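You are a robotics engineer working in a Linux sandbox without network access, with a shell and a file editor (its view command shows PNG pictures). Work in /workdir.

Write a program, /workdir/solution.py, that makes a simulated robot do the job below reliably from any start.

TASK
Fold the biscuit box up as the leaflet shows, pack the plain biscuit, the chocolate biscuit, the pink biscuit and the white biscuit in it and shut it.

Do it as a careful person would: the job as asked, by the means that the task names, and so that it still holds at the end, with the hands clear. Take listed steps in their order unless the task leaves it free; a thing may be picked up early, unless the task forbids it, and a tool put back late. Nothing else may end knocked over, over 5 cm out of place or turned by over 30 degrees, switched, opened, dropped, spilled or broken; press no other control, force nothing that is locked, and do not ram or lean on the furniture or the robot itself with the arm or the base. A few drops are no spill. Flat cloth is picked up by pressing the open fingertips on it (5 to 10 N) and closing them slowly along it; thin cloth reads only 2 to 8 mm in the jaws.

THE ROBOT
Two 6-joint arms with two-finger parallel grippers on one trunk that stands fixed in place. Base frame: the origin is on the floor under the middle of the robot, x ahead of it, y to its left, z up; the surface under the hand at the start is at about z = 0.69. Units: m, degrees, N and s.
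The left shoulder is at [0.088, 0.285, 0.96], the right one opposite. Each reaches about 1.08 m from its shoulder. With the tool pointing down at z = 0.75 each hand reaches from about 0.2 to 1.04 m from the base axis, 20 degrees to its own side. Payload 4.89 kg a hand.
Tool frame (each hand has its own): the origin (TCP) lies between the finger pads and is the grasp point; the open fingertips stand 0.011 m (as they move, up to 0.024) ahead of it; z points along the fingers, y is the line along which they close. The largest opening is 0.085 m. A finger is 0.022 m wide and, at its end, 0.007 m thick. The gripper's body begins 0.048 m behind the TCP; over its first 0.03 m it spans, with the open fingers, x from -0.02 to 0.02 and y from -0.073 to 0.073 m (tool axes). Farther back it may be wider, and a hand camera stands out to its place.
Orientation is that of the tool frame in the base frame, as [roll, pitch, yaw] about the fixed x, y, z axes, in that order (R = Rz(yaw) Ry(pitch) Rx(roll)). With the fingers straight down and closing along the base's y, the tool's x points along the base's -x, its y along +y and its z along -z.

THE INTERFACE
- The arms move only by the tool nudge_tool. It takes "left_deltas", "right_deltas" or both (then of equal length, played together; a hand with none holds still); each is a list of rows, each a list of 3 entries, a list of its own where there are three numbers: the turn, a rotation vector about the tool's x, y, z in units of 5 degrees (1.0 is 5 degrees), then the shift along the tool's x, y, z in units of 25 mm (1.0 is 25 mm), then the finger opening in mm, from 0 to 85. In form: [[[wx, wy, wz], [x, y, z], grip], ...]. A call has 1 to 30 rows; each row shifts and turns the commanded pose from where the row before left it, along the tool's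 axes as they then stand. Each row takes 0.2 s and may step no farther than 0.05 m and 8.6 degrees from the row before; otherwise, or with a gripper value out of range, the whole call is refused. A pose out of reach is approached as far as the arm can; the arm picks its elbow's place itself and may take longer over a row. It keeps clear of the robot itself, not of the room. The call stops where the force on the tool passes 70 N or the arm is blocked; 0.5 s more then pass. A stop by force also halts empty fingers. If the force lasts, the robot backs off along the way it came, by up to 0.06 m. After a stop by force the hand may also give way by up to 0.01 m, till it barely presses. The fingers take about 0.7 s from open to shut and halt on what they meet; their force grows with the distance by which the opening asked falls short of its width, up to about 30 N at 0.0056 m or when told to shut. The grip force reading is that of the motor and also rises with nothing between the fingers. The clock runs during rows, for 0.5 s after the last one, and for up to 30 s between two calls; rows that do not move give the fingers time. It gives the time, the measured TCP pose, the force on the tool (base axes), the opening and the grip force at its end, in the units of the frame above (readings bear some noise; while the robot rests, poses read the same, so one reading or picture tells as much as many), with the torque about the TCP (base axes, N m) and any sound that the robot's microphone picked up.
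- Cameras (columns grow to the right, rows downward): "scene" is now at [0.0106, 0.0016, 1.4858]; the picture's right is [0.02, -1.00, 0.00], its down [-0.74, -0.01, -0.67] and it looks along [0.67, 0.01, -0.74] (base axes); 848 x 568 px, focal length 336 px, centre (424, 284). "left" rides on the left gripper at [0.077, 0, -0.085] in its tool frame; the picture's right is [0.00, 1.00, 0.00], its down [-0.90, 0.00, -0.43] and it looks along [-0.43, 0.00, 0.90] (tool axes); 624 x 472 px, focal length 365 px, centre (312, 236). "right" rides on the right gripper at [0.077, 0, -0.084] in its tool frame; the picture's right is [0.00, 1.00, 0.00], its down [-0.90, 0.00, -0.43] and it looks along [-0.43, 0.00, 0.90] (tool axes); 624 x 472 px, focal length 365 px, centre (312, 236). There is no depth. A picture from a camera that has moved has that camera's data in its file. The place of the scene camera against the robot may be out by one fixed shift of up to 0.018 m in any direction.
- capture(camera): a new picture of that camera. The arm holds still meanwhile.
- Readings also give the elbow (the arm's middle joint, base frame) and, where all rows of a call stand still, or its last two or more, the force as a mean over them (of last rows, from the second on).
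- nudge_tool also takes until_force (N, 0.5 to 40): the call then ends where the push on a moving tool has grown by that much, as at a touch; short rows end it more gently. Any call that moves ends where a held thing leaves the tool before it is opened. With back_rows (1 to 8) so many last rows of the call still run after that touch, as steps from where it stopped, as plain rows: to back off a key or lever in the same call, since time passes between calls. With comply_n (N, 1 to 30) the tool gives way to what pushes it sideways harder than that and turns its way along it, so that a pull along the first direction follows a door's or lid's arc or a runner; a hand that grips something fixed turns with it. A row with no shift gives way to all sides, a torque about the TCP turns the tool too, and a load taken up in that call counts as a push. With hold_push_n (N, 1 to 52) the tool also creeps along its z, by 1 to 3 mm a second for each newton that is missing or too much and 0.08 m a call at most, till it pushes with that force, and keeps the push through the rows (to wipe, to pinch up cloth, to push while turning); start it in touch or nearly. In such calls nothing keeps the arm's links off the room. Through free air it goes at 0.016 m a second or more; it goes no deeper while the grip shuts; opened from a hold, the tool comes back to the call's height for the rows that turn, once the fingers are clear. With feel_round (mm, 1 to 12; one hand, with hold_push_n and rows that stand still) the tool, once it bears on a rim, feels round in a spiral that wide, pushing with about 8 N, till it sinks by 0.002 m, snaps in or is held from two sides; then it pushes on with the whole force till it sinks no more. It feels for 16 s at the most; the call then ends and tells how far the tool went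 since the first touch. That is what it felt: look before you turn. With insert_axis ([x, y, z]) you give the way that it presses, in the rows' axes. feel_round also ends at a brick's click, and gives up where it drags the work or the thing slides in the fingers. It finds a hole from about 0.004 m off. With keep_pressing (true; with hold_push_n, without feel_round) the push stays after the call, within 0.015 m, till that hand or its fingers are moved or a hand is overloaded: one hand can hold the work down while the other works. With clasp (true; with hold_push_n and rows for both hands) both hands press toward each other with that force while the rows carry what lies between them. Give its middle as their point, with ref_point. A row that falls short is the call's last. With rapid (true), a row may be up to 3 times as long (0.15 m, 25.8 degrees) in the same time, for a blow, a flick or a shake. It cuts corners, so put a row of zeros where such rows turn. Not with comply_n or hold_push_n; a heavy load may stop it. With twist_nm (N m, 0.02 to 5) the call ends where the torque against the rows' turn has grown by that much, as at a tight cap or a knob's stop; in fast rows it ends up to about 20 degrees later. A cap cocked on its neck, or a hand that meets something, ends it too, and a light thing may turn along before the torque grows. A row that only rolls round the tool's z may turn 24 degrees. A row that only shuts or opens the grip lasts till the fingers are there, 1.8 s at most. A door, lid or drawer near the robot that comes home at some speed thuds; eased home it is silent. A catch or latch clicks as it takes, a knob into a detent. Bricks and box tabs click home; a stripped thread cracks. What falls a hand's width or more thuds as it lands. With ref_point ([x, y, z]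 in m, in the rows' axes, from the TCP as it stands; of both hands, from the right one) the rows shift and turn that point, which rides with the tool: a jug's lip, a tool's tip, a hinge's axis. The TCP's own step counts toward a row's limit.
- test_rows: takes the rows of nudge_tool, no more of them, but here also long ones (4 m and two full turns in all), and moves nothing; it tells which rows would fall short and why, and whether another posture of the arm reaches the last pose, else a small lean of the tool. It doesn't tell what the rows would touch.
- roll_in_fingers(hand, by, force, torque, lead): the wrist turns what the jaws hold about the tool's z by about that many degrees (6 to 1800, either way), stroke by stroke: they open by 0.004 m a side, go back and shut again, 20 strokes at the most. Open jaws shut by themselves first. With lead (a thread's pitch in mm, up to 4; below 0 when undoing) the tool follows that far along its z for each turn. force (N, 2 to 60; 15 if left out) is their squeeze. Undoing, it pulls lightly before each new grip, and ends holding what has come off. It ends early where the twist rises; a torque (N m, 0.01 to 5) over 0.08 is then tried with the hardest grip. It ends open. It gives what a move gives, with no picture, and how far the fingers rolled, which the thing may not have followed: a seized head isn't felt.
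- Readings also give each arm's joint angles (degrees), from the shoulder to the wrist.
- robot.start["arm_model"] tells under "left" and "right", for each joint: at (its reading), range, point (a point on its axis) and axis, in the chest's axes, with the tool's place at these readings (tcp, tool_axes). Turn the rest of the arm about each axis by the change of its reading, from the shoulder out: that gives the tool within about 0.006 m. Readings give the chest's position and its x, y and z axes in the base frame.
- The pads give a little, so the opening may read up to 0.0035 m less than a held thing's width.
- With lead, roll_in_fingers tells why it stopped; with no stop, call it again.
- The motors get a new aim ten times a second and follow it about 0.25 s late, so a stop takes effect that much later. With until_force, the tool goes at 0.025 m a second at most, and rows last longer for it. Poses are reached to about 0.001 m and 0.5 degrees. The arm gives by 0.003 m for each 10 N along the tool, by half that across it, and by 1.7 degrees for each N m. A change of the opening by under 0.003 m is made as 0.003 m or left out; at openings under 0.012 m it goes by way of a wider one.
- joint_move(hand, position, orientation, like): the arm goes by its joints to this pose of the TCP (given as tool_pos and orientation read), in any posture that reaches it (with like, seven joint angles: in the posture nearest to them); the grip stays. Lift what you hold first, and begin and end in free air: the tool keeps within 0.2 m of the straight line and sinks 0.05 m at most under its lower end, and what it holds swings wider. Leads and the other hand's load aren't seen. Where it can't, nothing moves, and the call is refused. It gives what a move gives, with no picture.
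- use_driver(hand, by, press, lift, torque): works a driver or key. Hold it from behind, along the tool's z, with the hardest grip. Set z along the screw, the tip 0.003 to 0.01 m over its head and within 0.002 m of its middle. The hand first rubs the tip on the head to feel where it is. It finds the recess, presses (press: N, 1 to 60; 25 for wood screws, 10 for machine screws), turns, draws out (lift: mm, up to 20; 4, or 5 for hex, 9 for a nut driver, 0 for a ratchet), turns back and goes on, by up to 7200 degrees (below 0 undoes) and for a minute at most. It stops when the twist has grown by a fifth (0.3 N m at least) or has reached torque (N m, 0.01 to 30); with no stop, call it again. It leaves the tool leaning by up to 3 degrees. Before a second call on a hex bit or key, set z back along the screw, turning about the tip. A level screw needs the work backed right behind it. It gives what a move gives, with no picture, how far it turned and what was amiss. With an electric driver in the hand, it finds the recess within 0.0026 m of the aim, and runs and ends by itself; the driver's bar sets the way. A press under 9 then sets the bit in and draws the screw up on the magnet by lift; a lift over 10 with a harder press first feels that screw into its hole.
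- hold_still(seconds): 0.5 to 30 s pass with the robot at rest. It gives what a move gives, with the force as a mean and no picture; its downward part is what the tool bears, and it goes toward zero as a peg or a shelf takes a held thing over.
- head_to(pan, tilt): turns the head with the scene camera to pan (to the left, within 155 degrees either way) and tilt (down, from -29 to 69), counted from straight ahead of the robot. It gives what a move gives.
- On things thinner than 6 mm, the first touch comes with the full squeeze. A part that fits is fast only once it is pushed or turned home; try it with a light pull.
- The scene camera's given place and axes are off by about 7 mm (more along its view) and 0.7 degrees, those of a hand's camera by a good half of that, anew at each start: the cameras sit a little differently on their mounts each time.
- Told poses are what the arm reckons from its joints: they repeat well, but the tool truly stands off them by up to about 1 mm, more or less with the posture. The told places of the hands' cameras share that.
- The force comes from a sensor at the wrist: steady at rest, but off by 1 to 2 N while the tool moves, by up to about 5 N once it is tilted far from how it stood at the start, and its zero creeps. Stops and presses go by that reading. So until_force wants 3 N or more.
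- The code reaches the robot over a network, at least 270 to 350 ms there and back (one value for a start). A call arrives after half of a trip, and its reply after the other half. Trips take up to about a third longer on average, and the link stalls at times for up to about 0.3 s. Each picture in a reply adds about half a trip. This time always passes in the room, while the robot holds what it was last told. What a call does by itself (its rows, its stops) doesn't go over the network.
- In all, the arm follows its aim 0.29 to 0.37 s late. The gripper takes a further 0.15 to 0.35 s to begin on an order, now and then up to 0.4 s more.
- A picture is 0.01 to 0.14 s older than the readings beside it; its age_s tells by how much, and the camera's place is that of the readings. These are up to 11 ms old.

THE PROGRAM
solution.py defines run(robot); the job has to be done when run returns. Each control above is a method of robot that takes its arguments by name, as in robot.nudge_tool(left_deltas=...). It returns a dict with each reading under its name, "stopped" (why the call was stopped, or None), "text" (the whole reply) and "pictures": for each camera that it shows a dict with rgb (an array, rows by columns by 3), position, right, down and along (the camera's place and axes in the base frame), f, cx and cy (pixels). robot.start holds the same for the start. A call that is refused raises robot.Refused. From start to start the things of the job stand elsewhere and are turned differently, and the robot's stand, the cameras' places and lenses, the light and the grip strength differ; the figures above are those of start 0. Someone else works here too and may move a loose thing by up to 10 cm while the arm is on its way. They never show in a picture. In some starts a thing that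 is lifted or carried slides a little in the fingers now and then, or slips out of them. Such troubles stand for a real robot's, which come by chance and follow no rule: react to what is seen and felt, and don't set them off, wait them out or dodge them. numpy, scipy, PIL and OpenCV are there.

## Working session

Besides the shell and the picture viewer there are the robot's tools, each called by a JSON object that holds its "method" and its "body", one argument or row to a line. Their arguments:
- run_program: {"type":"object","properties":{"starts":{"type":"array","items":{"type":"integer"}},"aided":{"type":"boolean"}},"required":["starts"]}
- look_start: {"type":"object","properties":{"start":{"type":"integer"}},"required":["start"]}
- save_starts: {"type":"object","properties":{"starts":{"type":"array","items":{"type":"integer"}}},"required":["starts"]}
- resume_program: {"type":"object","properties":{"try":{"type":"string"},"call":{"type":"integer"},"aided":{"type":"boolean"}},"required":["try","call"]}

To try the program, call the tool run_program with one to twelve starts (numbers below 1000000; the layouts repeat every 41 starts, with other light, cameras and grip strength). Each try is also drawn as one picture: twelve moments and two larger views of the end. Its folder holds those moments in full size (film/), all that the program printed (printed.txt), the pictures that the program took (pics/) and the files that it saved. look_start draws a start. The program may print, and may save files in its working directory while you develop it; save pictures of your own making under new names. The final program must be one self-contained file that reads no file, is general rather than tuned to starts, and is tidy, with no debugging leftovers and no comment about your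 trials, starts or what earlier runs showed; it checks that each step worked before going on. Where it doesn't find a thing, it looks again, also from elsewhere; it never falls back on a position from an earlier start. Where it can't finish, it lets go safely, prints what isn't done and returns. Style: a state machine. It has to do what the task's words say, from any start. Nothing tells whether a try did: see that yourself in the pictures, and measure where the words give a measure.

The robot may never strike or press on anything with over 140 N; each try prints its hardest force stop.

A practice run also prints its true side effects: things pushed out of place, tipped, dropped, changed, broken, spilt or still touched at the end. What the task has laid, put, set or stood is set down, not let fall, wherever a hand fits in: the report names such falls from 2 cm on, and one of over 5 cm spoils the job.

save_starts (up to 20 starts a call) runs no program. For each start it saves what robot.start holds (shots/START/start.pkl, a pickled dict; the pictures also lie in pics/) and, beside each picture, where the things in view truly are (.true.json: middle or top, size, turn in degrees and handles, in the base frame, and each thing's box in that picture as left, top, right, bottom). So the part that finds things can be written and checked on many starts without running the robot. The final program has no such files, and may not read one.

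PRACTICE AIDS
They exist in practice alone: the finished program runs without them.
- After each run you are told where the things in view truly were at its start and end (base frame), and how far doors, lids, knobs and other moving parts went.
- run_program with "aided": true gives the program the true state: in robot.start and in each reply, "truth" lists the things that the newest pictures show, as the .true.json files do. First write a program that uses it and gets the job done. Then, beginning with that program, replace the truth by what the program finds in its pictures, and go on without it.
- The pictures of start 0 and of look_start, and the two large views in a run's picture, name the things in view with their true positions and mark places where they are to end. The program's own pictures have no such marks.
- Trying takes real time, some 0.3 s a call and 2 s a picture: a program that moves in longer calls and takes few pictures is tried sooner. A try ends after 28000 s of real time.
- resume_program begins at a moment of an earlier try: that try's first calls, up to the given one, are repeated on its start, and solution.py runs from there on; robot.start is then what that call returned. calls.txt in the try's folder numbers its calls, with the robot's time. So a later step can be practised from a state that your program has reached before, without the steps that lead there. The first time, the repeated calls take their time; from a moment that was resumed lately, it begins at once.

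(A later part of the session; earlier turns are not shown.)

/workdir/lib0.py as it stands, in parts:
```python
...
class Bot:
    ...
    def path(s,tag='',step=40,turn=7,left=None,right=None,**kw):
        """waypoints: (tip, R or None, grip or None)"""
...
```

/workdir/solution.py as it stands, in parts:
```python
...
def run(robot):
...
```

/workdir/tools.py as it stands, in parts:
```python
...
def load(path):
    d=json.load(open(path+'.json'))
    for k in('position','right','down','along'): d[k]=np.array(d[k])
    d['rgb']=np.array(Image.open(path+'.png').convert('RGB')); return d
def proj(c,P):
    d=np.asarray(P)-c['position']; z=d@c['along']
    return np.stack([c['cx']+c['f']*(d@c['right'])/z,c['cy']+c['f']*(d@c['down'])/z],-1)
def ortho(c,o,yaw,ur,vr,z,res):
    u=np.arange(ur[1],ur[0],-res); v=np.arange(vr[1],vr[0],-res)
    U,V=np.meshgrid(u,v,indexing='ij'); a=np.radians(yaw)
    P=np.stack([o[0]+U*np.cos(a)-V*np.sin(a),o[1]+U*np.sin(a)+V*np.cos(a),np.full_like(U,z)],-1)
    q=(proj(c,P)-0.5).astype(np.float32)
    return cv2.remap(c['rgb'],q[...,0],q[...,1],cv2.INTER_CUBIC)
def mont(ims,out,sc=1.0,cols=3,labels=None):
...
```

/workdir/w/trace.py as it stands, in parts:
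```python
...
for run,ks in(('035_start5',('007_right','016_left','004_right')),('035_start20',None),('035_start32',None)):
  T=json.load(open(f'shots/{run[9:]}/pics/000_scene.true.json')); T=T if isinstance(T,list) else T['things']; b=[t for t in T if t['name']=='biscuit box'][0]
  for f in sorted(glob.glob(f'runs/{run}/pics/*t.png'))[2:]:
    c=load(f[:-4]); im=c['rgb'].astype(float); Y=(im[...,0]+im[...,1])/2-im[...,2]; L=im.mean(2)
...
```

View /workdir/w/a.png

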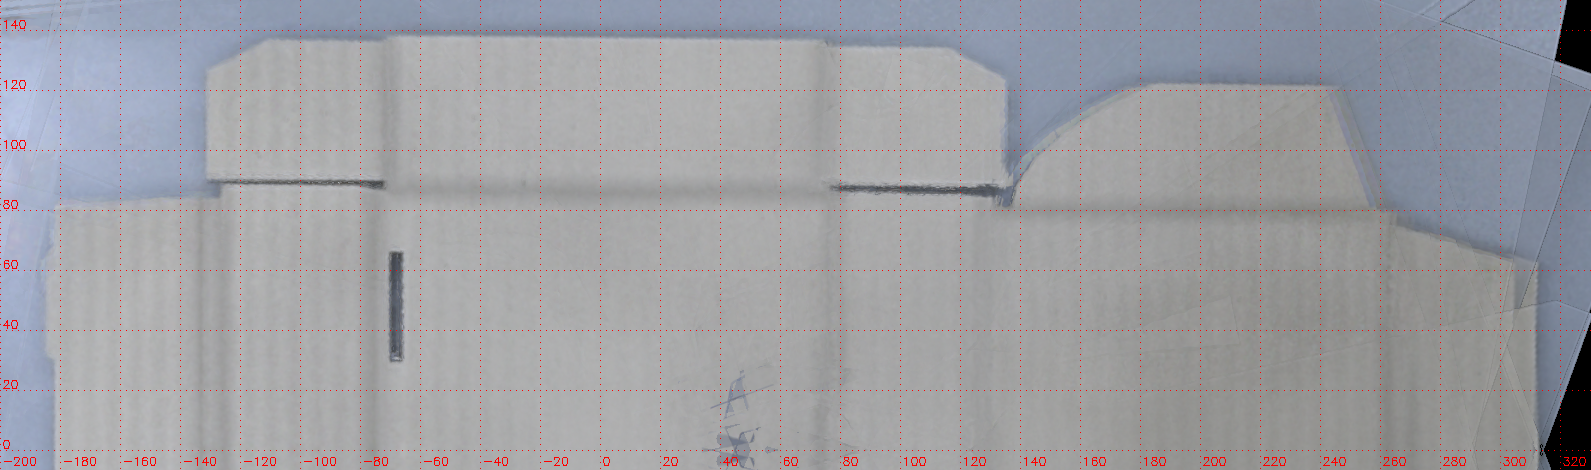

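```bash
cd /workdir; cat runs/035_start5/pics/007_right.json; echo; python3 - <<'E'
from tools import *
from scipy.ndimage import gaussian_filter
def line(f,r0,r1,c0,c1):
    im=np.array(Image.open(f).convert('L')).astype(float); g=np.abs(gaussian_filter(im,(1,3),order=(1,0)))
    xs=np.arange(c0,c1,4); k=g[r0:r1,xs].argmax(0)+r0; a,b,c=g[k-1,xs],g[k,xs],g[k+1,xs]; y=k+.5*(a-c)/(a-2*b+c)
    ok=np.ones(len(xs),bool)
    for t in(5,2,1,.5): p=np.polyfit(xs[ok]-im.shape[1]/2,y[ok],2); ok=np.abs(np.polyval(p,xs-im.shape[1]/2)-y)<t
    print(f,ok.sum(),len(xs),'row',round(p[2],1),'sag at +-300px',round(p[0]*300**2,2))
line('runs/035_start5/pics/004_right.png',6,25,5,620)
line('runs/035_start5/pics/014_left.png',6,25,5,620)
line('runs/029_start3/pics/242_left.png',66,90,5,620)
E
python3 - <<'E'
from tools import *
mont([Image.open(f).convert('RGB') for f in ['runs/035_start20/pics/004_right.png','runs/035_start20/pics/007_right.png','runs/035_start32/pics/007_right.png']],'w/a.png',0.8,3)
E
```

```text
{"position": [0.6862, -0.1028, 0.9894], "right": [-1.0, 0.0028, -0.0034], "down": [0.0028, 0.9999, 0.011], "along": [0.0034, 0.0109, -0.9999], "f": 365.4, "cx": 312.0, "cy": 236.0, "age_s": 0.048}
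runs/035_start5/pics/004_right.png 76 154 row 10.9 sag at +-300px -0.05
runs/035_start5/pics/014_left.png 36 154 row 10.3 sag at +-300px -1.63
runs/029_start3/pics/242_left.png 130 154 row 74.8 sag at +-300px 0.12
```

View /workdir/w/a.png

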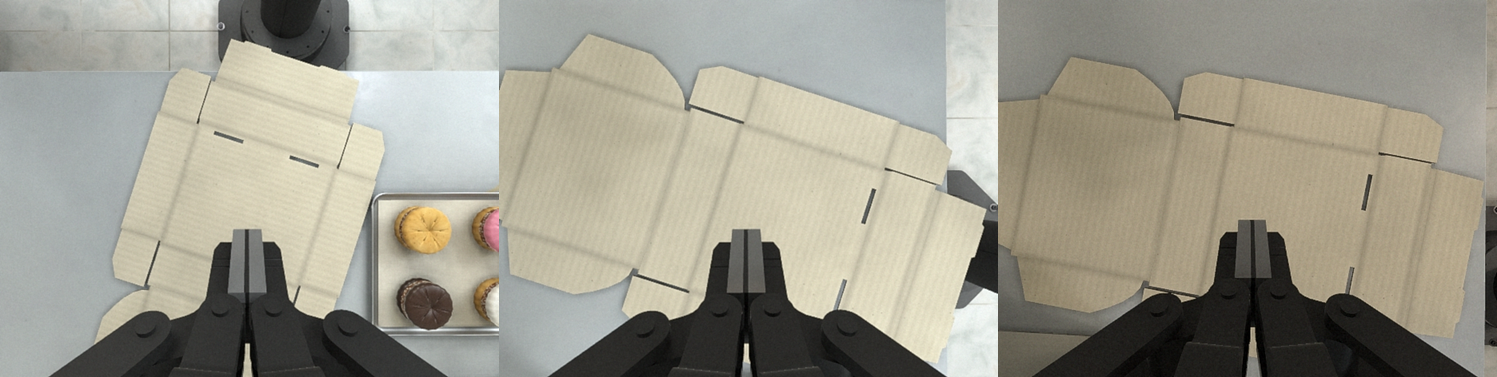

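```bash
cd /workdir; cat > w/trace2.py <<'E'
import sys; sys.path.insert(0,'/workdir')
from tools import *
from scipy.optimize import least_squares
from scipy.spatial.transform import Rotation as Rot
from scipy.ndimage import map_coordinates, gaussian_filter1d
V0=np.array([(-182,0),(-182,29),(-185,31),(-185,64),(-182,67),(-182,81),(-134,84),(-131.5,90),(-131.5,126),(-112,136),(-73.2,136),(-73.2,137.7),(73.2,137.7),(73.2,135),(114,135),(130.5,125),(130.5,92),(135,86),(147,101),(161,113),(182,121.5),(252,121.5),(266,82),(271,77),(312,64),(312,0)],float)
skip={1,3,6,10,12,16,22}
def samples(Vv):
    P=[];N=[]
    for i in range(len(V0)-1):
        if i in skip: continue
        L=np.linalg.norm(V0[i+1]-V0[i]); t=np.arange(3,L-2.9,3)/L; d=Vv[i+1]-Vv[i]; n=np.array([-d[1],d[0]])/np.linalg.norm(d)
        P.append(Vv[i]+d*t[:,None]); N.append(np.tile(n,(len(t),1)))
    P=np.vstack(P);N=np.vstack(N); return np.vstack([P,P*[1,-1]]),np.vstack([N,N*[1,-1]])
def cam(c,x):
    R=np.c_[c['right'],c['down'],c['along']]; d=dict(c); Q=R@Rot.from_rotvec(np.radians(x[3:])).as_matrix()
    d['position']=c['position']+R@x[:3]/1000; d['right'],d['down'],d['along']=Q.T; return d
pics=[]; B=[]; cams={}
for run in('035_start5','035_start20','035_start32'):
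  T=json.load(open(f'shots/{run[9:]}/pics/000_scene.true.json')); T=T if isinstance(T,list) else T['things']; b=[t for t in T if t['name']=='biscuit box'][0]
  B.append([b['centre'][0]*1000,b['centre'][1]*1000,b['yaw']+90])
  for f in sorted(glob.glob(f'runs/{run}/pics/*t.png'))[2:]:
    c=load(f[:-4]); im=c['rgb'].astype(float); c['Y']=(im[...,0]+im[...,1])/2-im[...,2]; c['L']=im.mean(2)
    pics.append((c,len(B)-1,cams.setdefault((run,f[-8:]),len(cams))))
B=np.array(B); nv=V0.size
def un(x): return V0+x[:nv].reshape(-1,2),B+x[nv:nv+9].reshape(-1,3),x[nv+9:].reshape(-1,6)
def W(P,b):
    a=np.radians(b[2]); Rb=np.array([[np.cos(a),-np.sin(a)],[np.sin(a),np.cos(a)]]); return np.c_[(P@Rb.T+b[:2])/1000,np.full(len(P),.693)]
x=np.zeros(nv+9+6*len(cams))
for it,rng in enumerate((14,8,5,3,3)):
    Vv,Bb,C=un(x); P,N=samples(Vv); obs=[]
    for c,bi,ci in pics:
        d=cam(c,C[ci]); q=proj(d,W(P,Bb[bi])); n=proj(d,W(P+N,Bb[bi]))-q; n/=np.linalg.norm(n,axis=1)[:,None]
        ts=np.arange(-rng-4,rng+4.1,.5); S=q[:,None]+n[:,None]*ts[None,:,None]-.5
        y=map_coordinates(c['Y'],[S[...,1],S[...,0]],order=1,cval=np.nan); l=map_coordinates(c['L'],[S[...,1],S[...,0]],order=1,cval=0)
        g=-gaussian_filter1d(y,2.5,order=1); ok=np.isfinite(y).all(1)&(l.min(1)>60); g=np.nan_to_num(g)
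        k=g[:,6:-6].argmax(1)+6; i=np.arange(len(k)); ok&=g[i,k]>1.2
        t=ts[k]+np.clip(.25*(g[i,k-1]-g[i,k+1])/(g[i,k-1]-2*g[i,k]+g[i,k+1]-1e-9),-.5,.5); obs.append((ok,(q+n*t[:,None])[ok],n[ok]))
    def res(x):
        Vv,Bb,C=un(x); P,N=samples(Vv)
        r=[((proj(cam(c,C[ci]),W(P[ok],Bb[bi]))-m)*n).sum(1) for (c,bi,ci),(ok,m,n) in zip(pics,obs)]
        return np.concatenate(r+[x[:nv]/(.1 if it==0 else 6),x[nv:nv+9]/np.tile([.15,.15,.3],3),(C/[4,4,4,.4,.4,.4]).ravel()*.5,[(Vv[11,1]-137.7)*10,(Vv[12,1]-137.7)*10]])
    r=least_squares(res,x,loss='soft_l1',f_scale=.4,max_nfev=25); x=r.x; print(it,np.median(np.abs(r.fun)))
Vv,Bb,C=un(x); print(np.round(Vv,1).tolist()); print(np.round(Bb-B,2)); print(np.round(C,2))
outs=[]
for c,bi,ci in pics:
    o=ortho(cam(c,C[ci]),Bb[bi,:2]/1000,Bb[bi,2],(-.2,.33),(-.15,.15),.693,1/3000).astype(float); o[o.mean(2)<62]=np.nan
    o/=np.nanmedian(o[700:1100,300:600],axis=(0,1))/170; outs+= [o,o[:,::-1]]
o=np.nan_to_num(np.nanmedian(outs,0)).clip(0,255).astype(np.uint8)[:,:470]
o=np.ascontiguousarray(np.rot90(o,-1))
for u in range(-200,330,20): x=int((u+200)*3); o[:,x:x+1:1][::6]=(255,0,0); cv2.putText(o,str(u),(x+2,465),0,.4,(255,0,0))
for v in range(0,150,20): y=int((150-v)*3); o[y:y+1,::6]=(255,0,0); cv2.putText(o,str(v),(2,y-2),0,.4,(255,0,0))
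Image.fromarray(o).save('w/a.png')
E
python3 -W ignore w/trace2.py
```

```text
bash:  3999 Killed                     python3 -W ignore w/trace2.py
```

View /workdir/w/a.png

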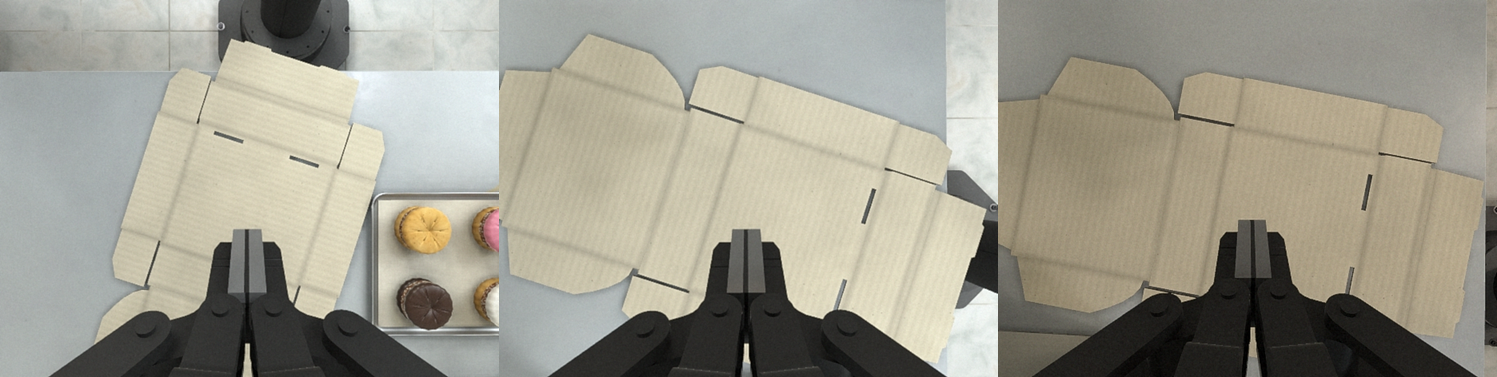

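```bash
cd /workdir; free -g | head -2; nproc; sed -i 's/.693,1\/3000).astype(float); o\[o.mean(2)<62\]=np.nan/.693,1\/3000).astype(np.float32); o[o.mean(2)<62]=np.nan/; s/outs+= \[o,o\[:,::-1\]\]/o=o[...,0]-0.8*o[...,2]; outs+= [o[:,:470].copy(),o[:,::-1][:,:470].copy()]/; s/^o=np.nan_to_num(np.nanmedian(outs,0)).clip(0,255).astype(np.uint8)\[:,:470\]/o=(np.nan_to_num(np.nanmean(outs,0))*4+60).clip(0,255).astype(np.uint8); o=np.dstack([o]*3)/' w/trace2.py; python3 -u -W ignore w/trace2.py
```

```text
               total        used        free      shared  buff/cache   available
Mem:               3           0           3           0           0           3
2
0 0.2316570140725216
1 0.20743092370265218
2 0.2123806455228256
3 0.21269140008698384
4 0.21284692926014187
[[-183.9, 0.3], [-183.9, 29.3], [-186.8, 30.4], [-186.8, 61.4], [-183.8, 66.5], [-183.9, 80.9], [-133.0, 83.9], [-133.7, 90.5], [-133.6, 125.6], [-113.7, 135.5], [-72.6, 135.4], [-75.2, 137.4], [52.9, 137.4], [71.5, 135.5], [111.5, 135.3], [131.4, 125.3], [131.5, 98.0], [133.9, 88.3], [141.4, 100.2], [157.9, 113.1], [180.6, 124.8], [246.7, 124.7], [264.8, 79.4], [270.4, 77.0], [312.7, 65.1], [312.5, -3.7]]
[[-0.    0.18  0.33]
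 [ 0.39 -1.12  1.76]
 [-0.5   0.42  0.37]]
[[ 0.72 -4.56 -2.86 -0.02  0.21 -0.15]
 [-2.89  0.08 -4.08  0.22 -0.01 -0.1 ]
 [-1.96 -0.79  6.75  0.56  0.32 -1.57]
 [ 2.17  0.92  0.17 -0.66  0.1  -2.18]
 [-2.33  1.19  2.89 -0.08 -0.05 -0.19]]
```

View /workdir/w/a.png

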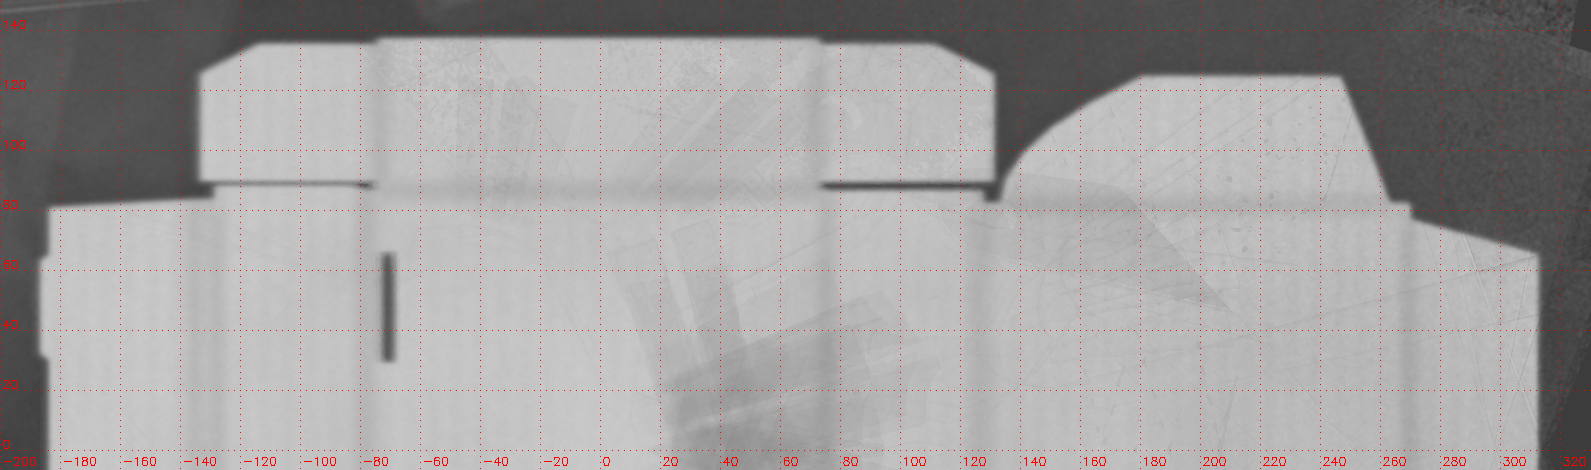

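```bash
cd /workdir
python3 - <<'E'
from tools import *
rows=[]
for s in range(40):
    T=json.load(open(f'shots/{s}/pics/000_scene.true.json')); T=T if isinstance(T,list) else T['things']; b=[t for t in T if t['name']=='biscuit box'][0]
    for cam in('scene','right'):
        c=load(f'shots/{s}/pics/000_{cam}')
        o=ortho(c,b['centre'],b['yaw']+90,(-.1,.1),(-.3,.1),.693,.004).astype(float)+1
        card=o[:,:45].reshape(-1,3); ct=o[:,70:].reshape(-1,3); card=card[card.mean(1)>70]; ct=ct[ct.mean(1)>70]
        if len(card)<300 or len(ct)<300: continue
        t=lambda p:np.log((p[:,0]+p[:,1])/2/p[:,2]); g=lambda p:np.log(p[:,0]/p[:,1])
        rows.append([cam=='scene',np.median(t(card)),np.median(t(ct)),np.median(t(card))-np.median(t(ct)),np.std(t(card)),np.median(g(card))-np.median(g(ct)),np.median(card.mean(1)),np.median(ct.mean(1))])
rows=np.array(rows); np.set_printoptions(suppress=True,precision=3,linewidth=150)
for k in(1,0):
    r=rows[rows[:,0]==k,1:]; print(len(r)); print(np.percentile(r,[0,10,50,90,100],axis=0))
for f in sorted(glob.glob('runs/035_start5/pics/*right.png')):
    im=np.array(Image.open(f).convert('RGB')).reshape(-1,3)+1.; im=im[im.mean(1)>70]; t=np.log((im[:,0]+im[:,1])/2/im[:,2]); h,e=np.histogram(t,np.arange(-.3,.4,.04)); print(f[-13:],(h/h.sum()*100).round().astype(int))
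E
```

```text
40
[[  0.027  -0.129   0.143   0.007   0.06  134.    130.667]
 [  0.076  -0.084   0.153   0.008   0.064 150.233 145.333]
 [  0.137  -0.021   0.16    0.01    0.07  174.833 165.167]
 [  0.189   0.033   0.166   0.013   0.074 192.633 179.95 ]
 [  0.255   0.056   0.202   0.017   0.086 206.    195.   ]]
39
[[  0.028  -0.131   0.147   0.008   0.062 136.333 128.   ]
 [  0.087  -0.069   0.153   0.009   0.065 142.667 139.333]
 [  0.156  -0.005   0.161   0.012   0.069 166.667 157.333]
 [  0.201   0.043   0.171   0.022   0.075 195.6   185.4  ]
 [  0.272   0.1     0.2     0.032   0.085 227.667 208.667]]
000_right.png [ 0  0  0  0 10 39  9  5  5 31  0  0  0  0  0  0  0]
004_right.png [ 0  0  0  0 10 45  3  4  8 27  0  1  0  0  0  0  0]
007_right.png [ 0  0  0  0  7 34  1  0  4 52  2  0  0  0  0  0  0]
010_right.png [ 0  0  0  0 10 22  0  0  7 61  0  0  0  0  0  0  0]
```

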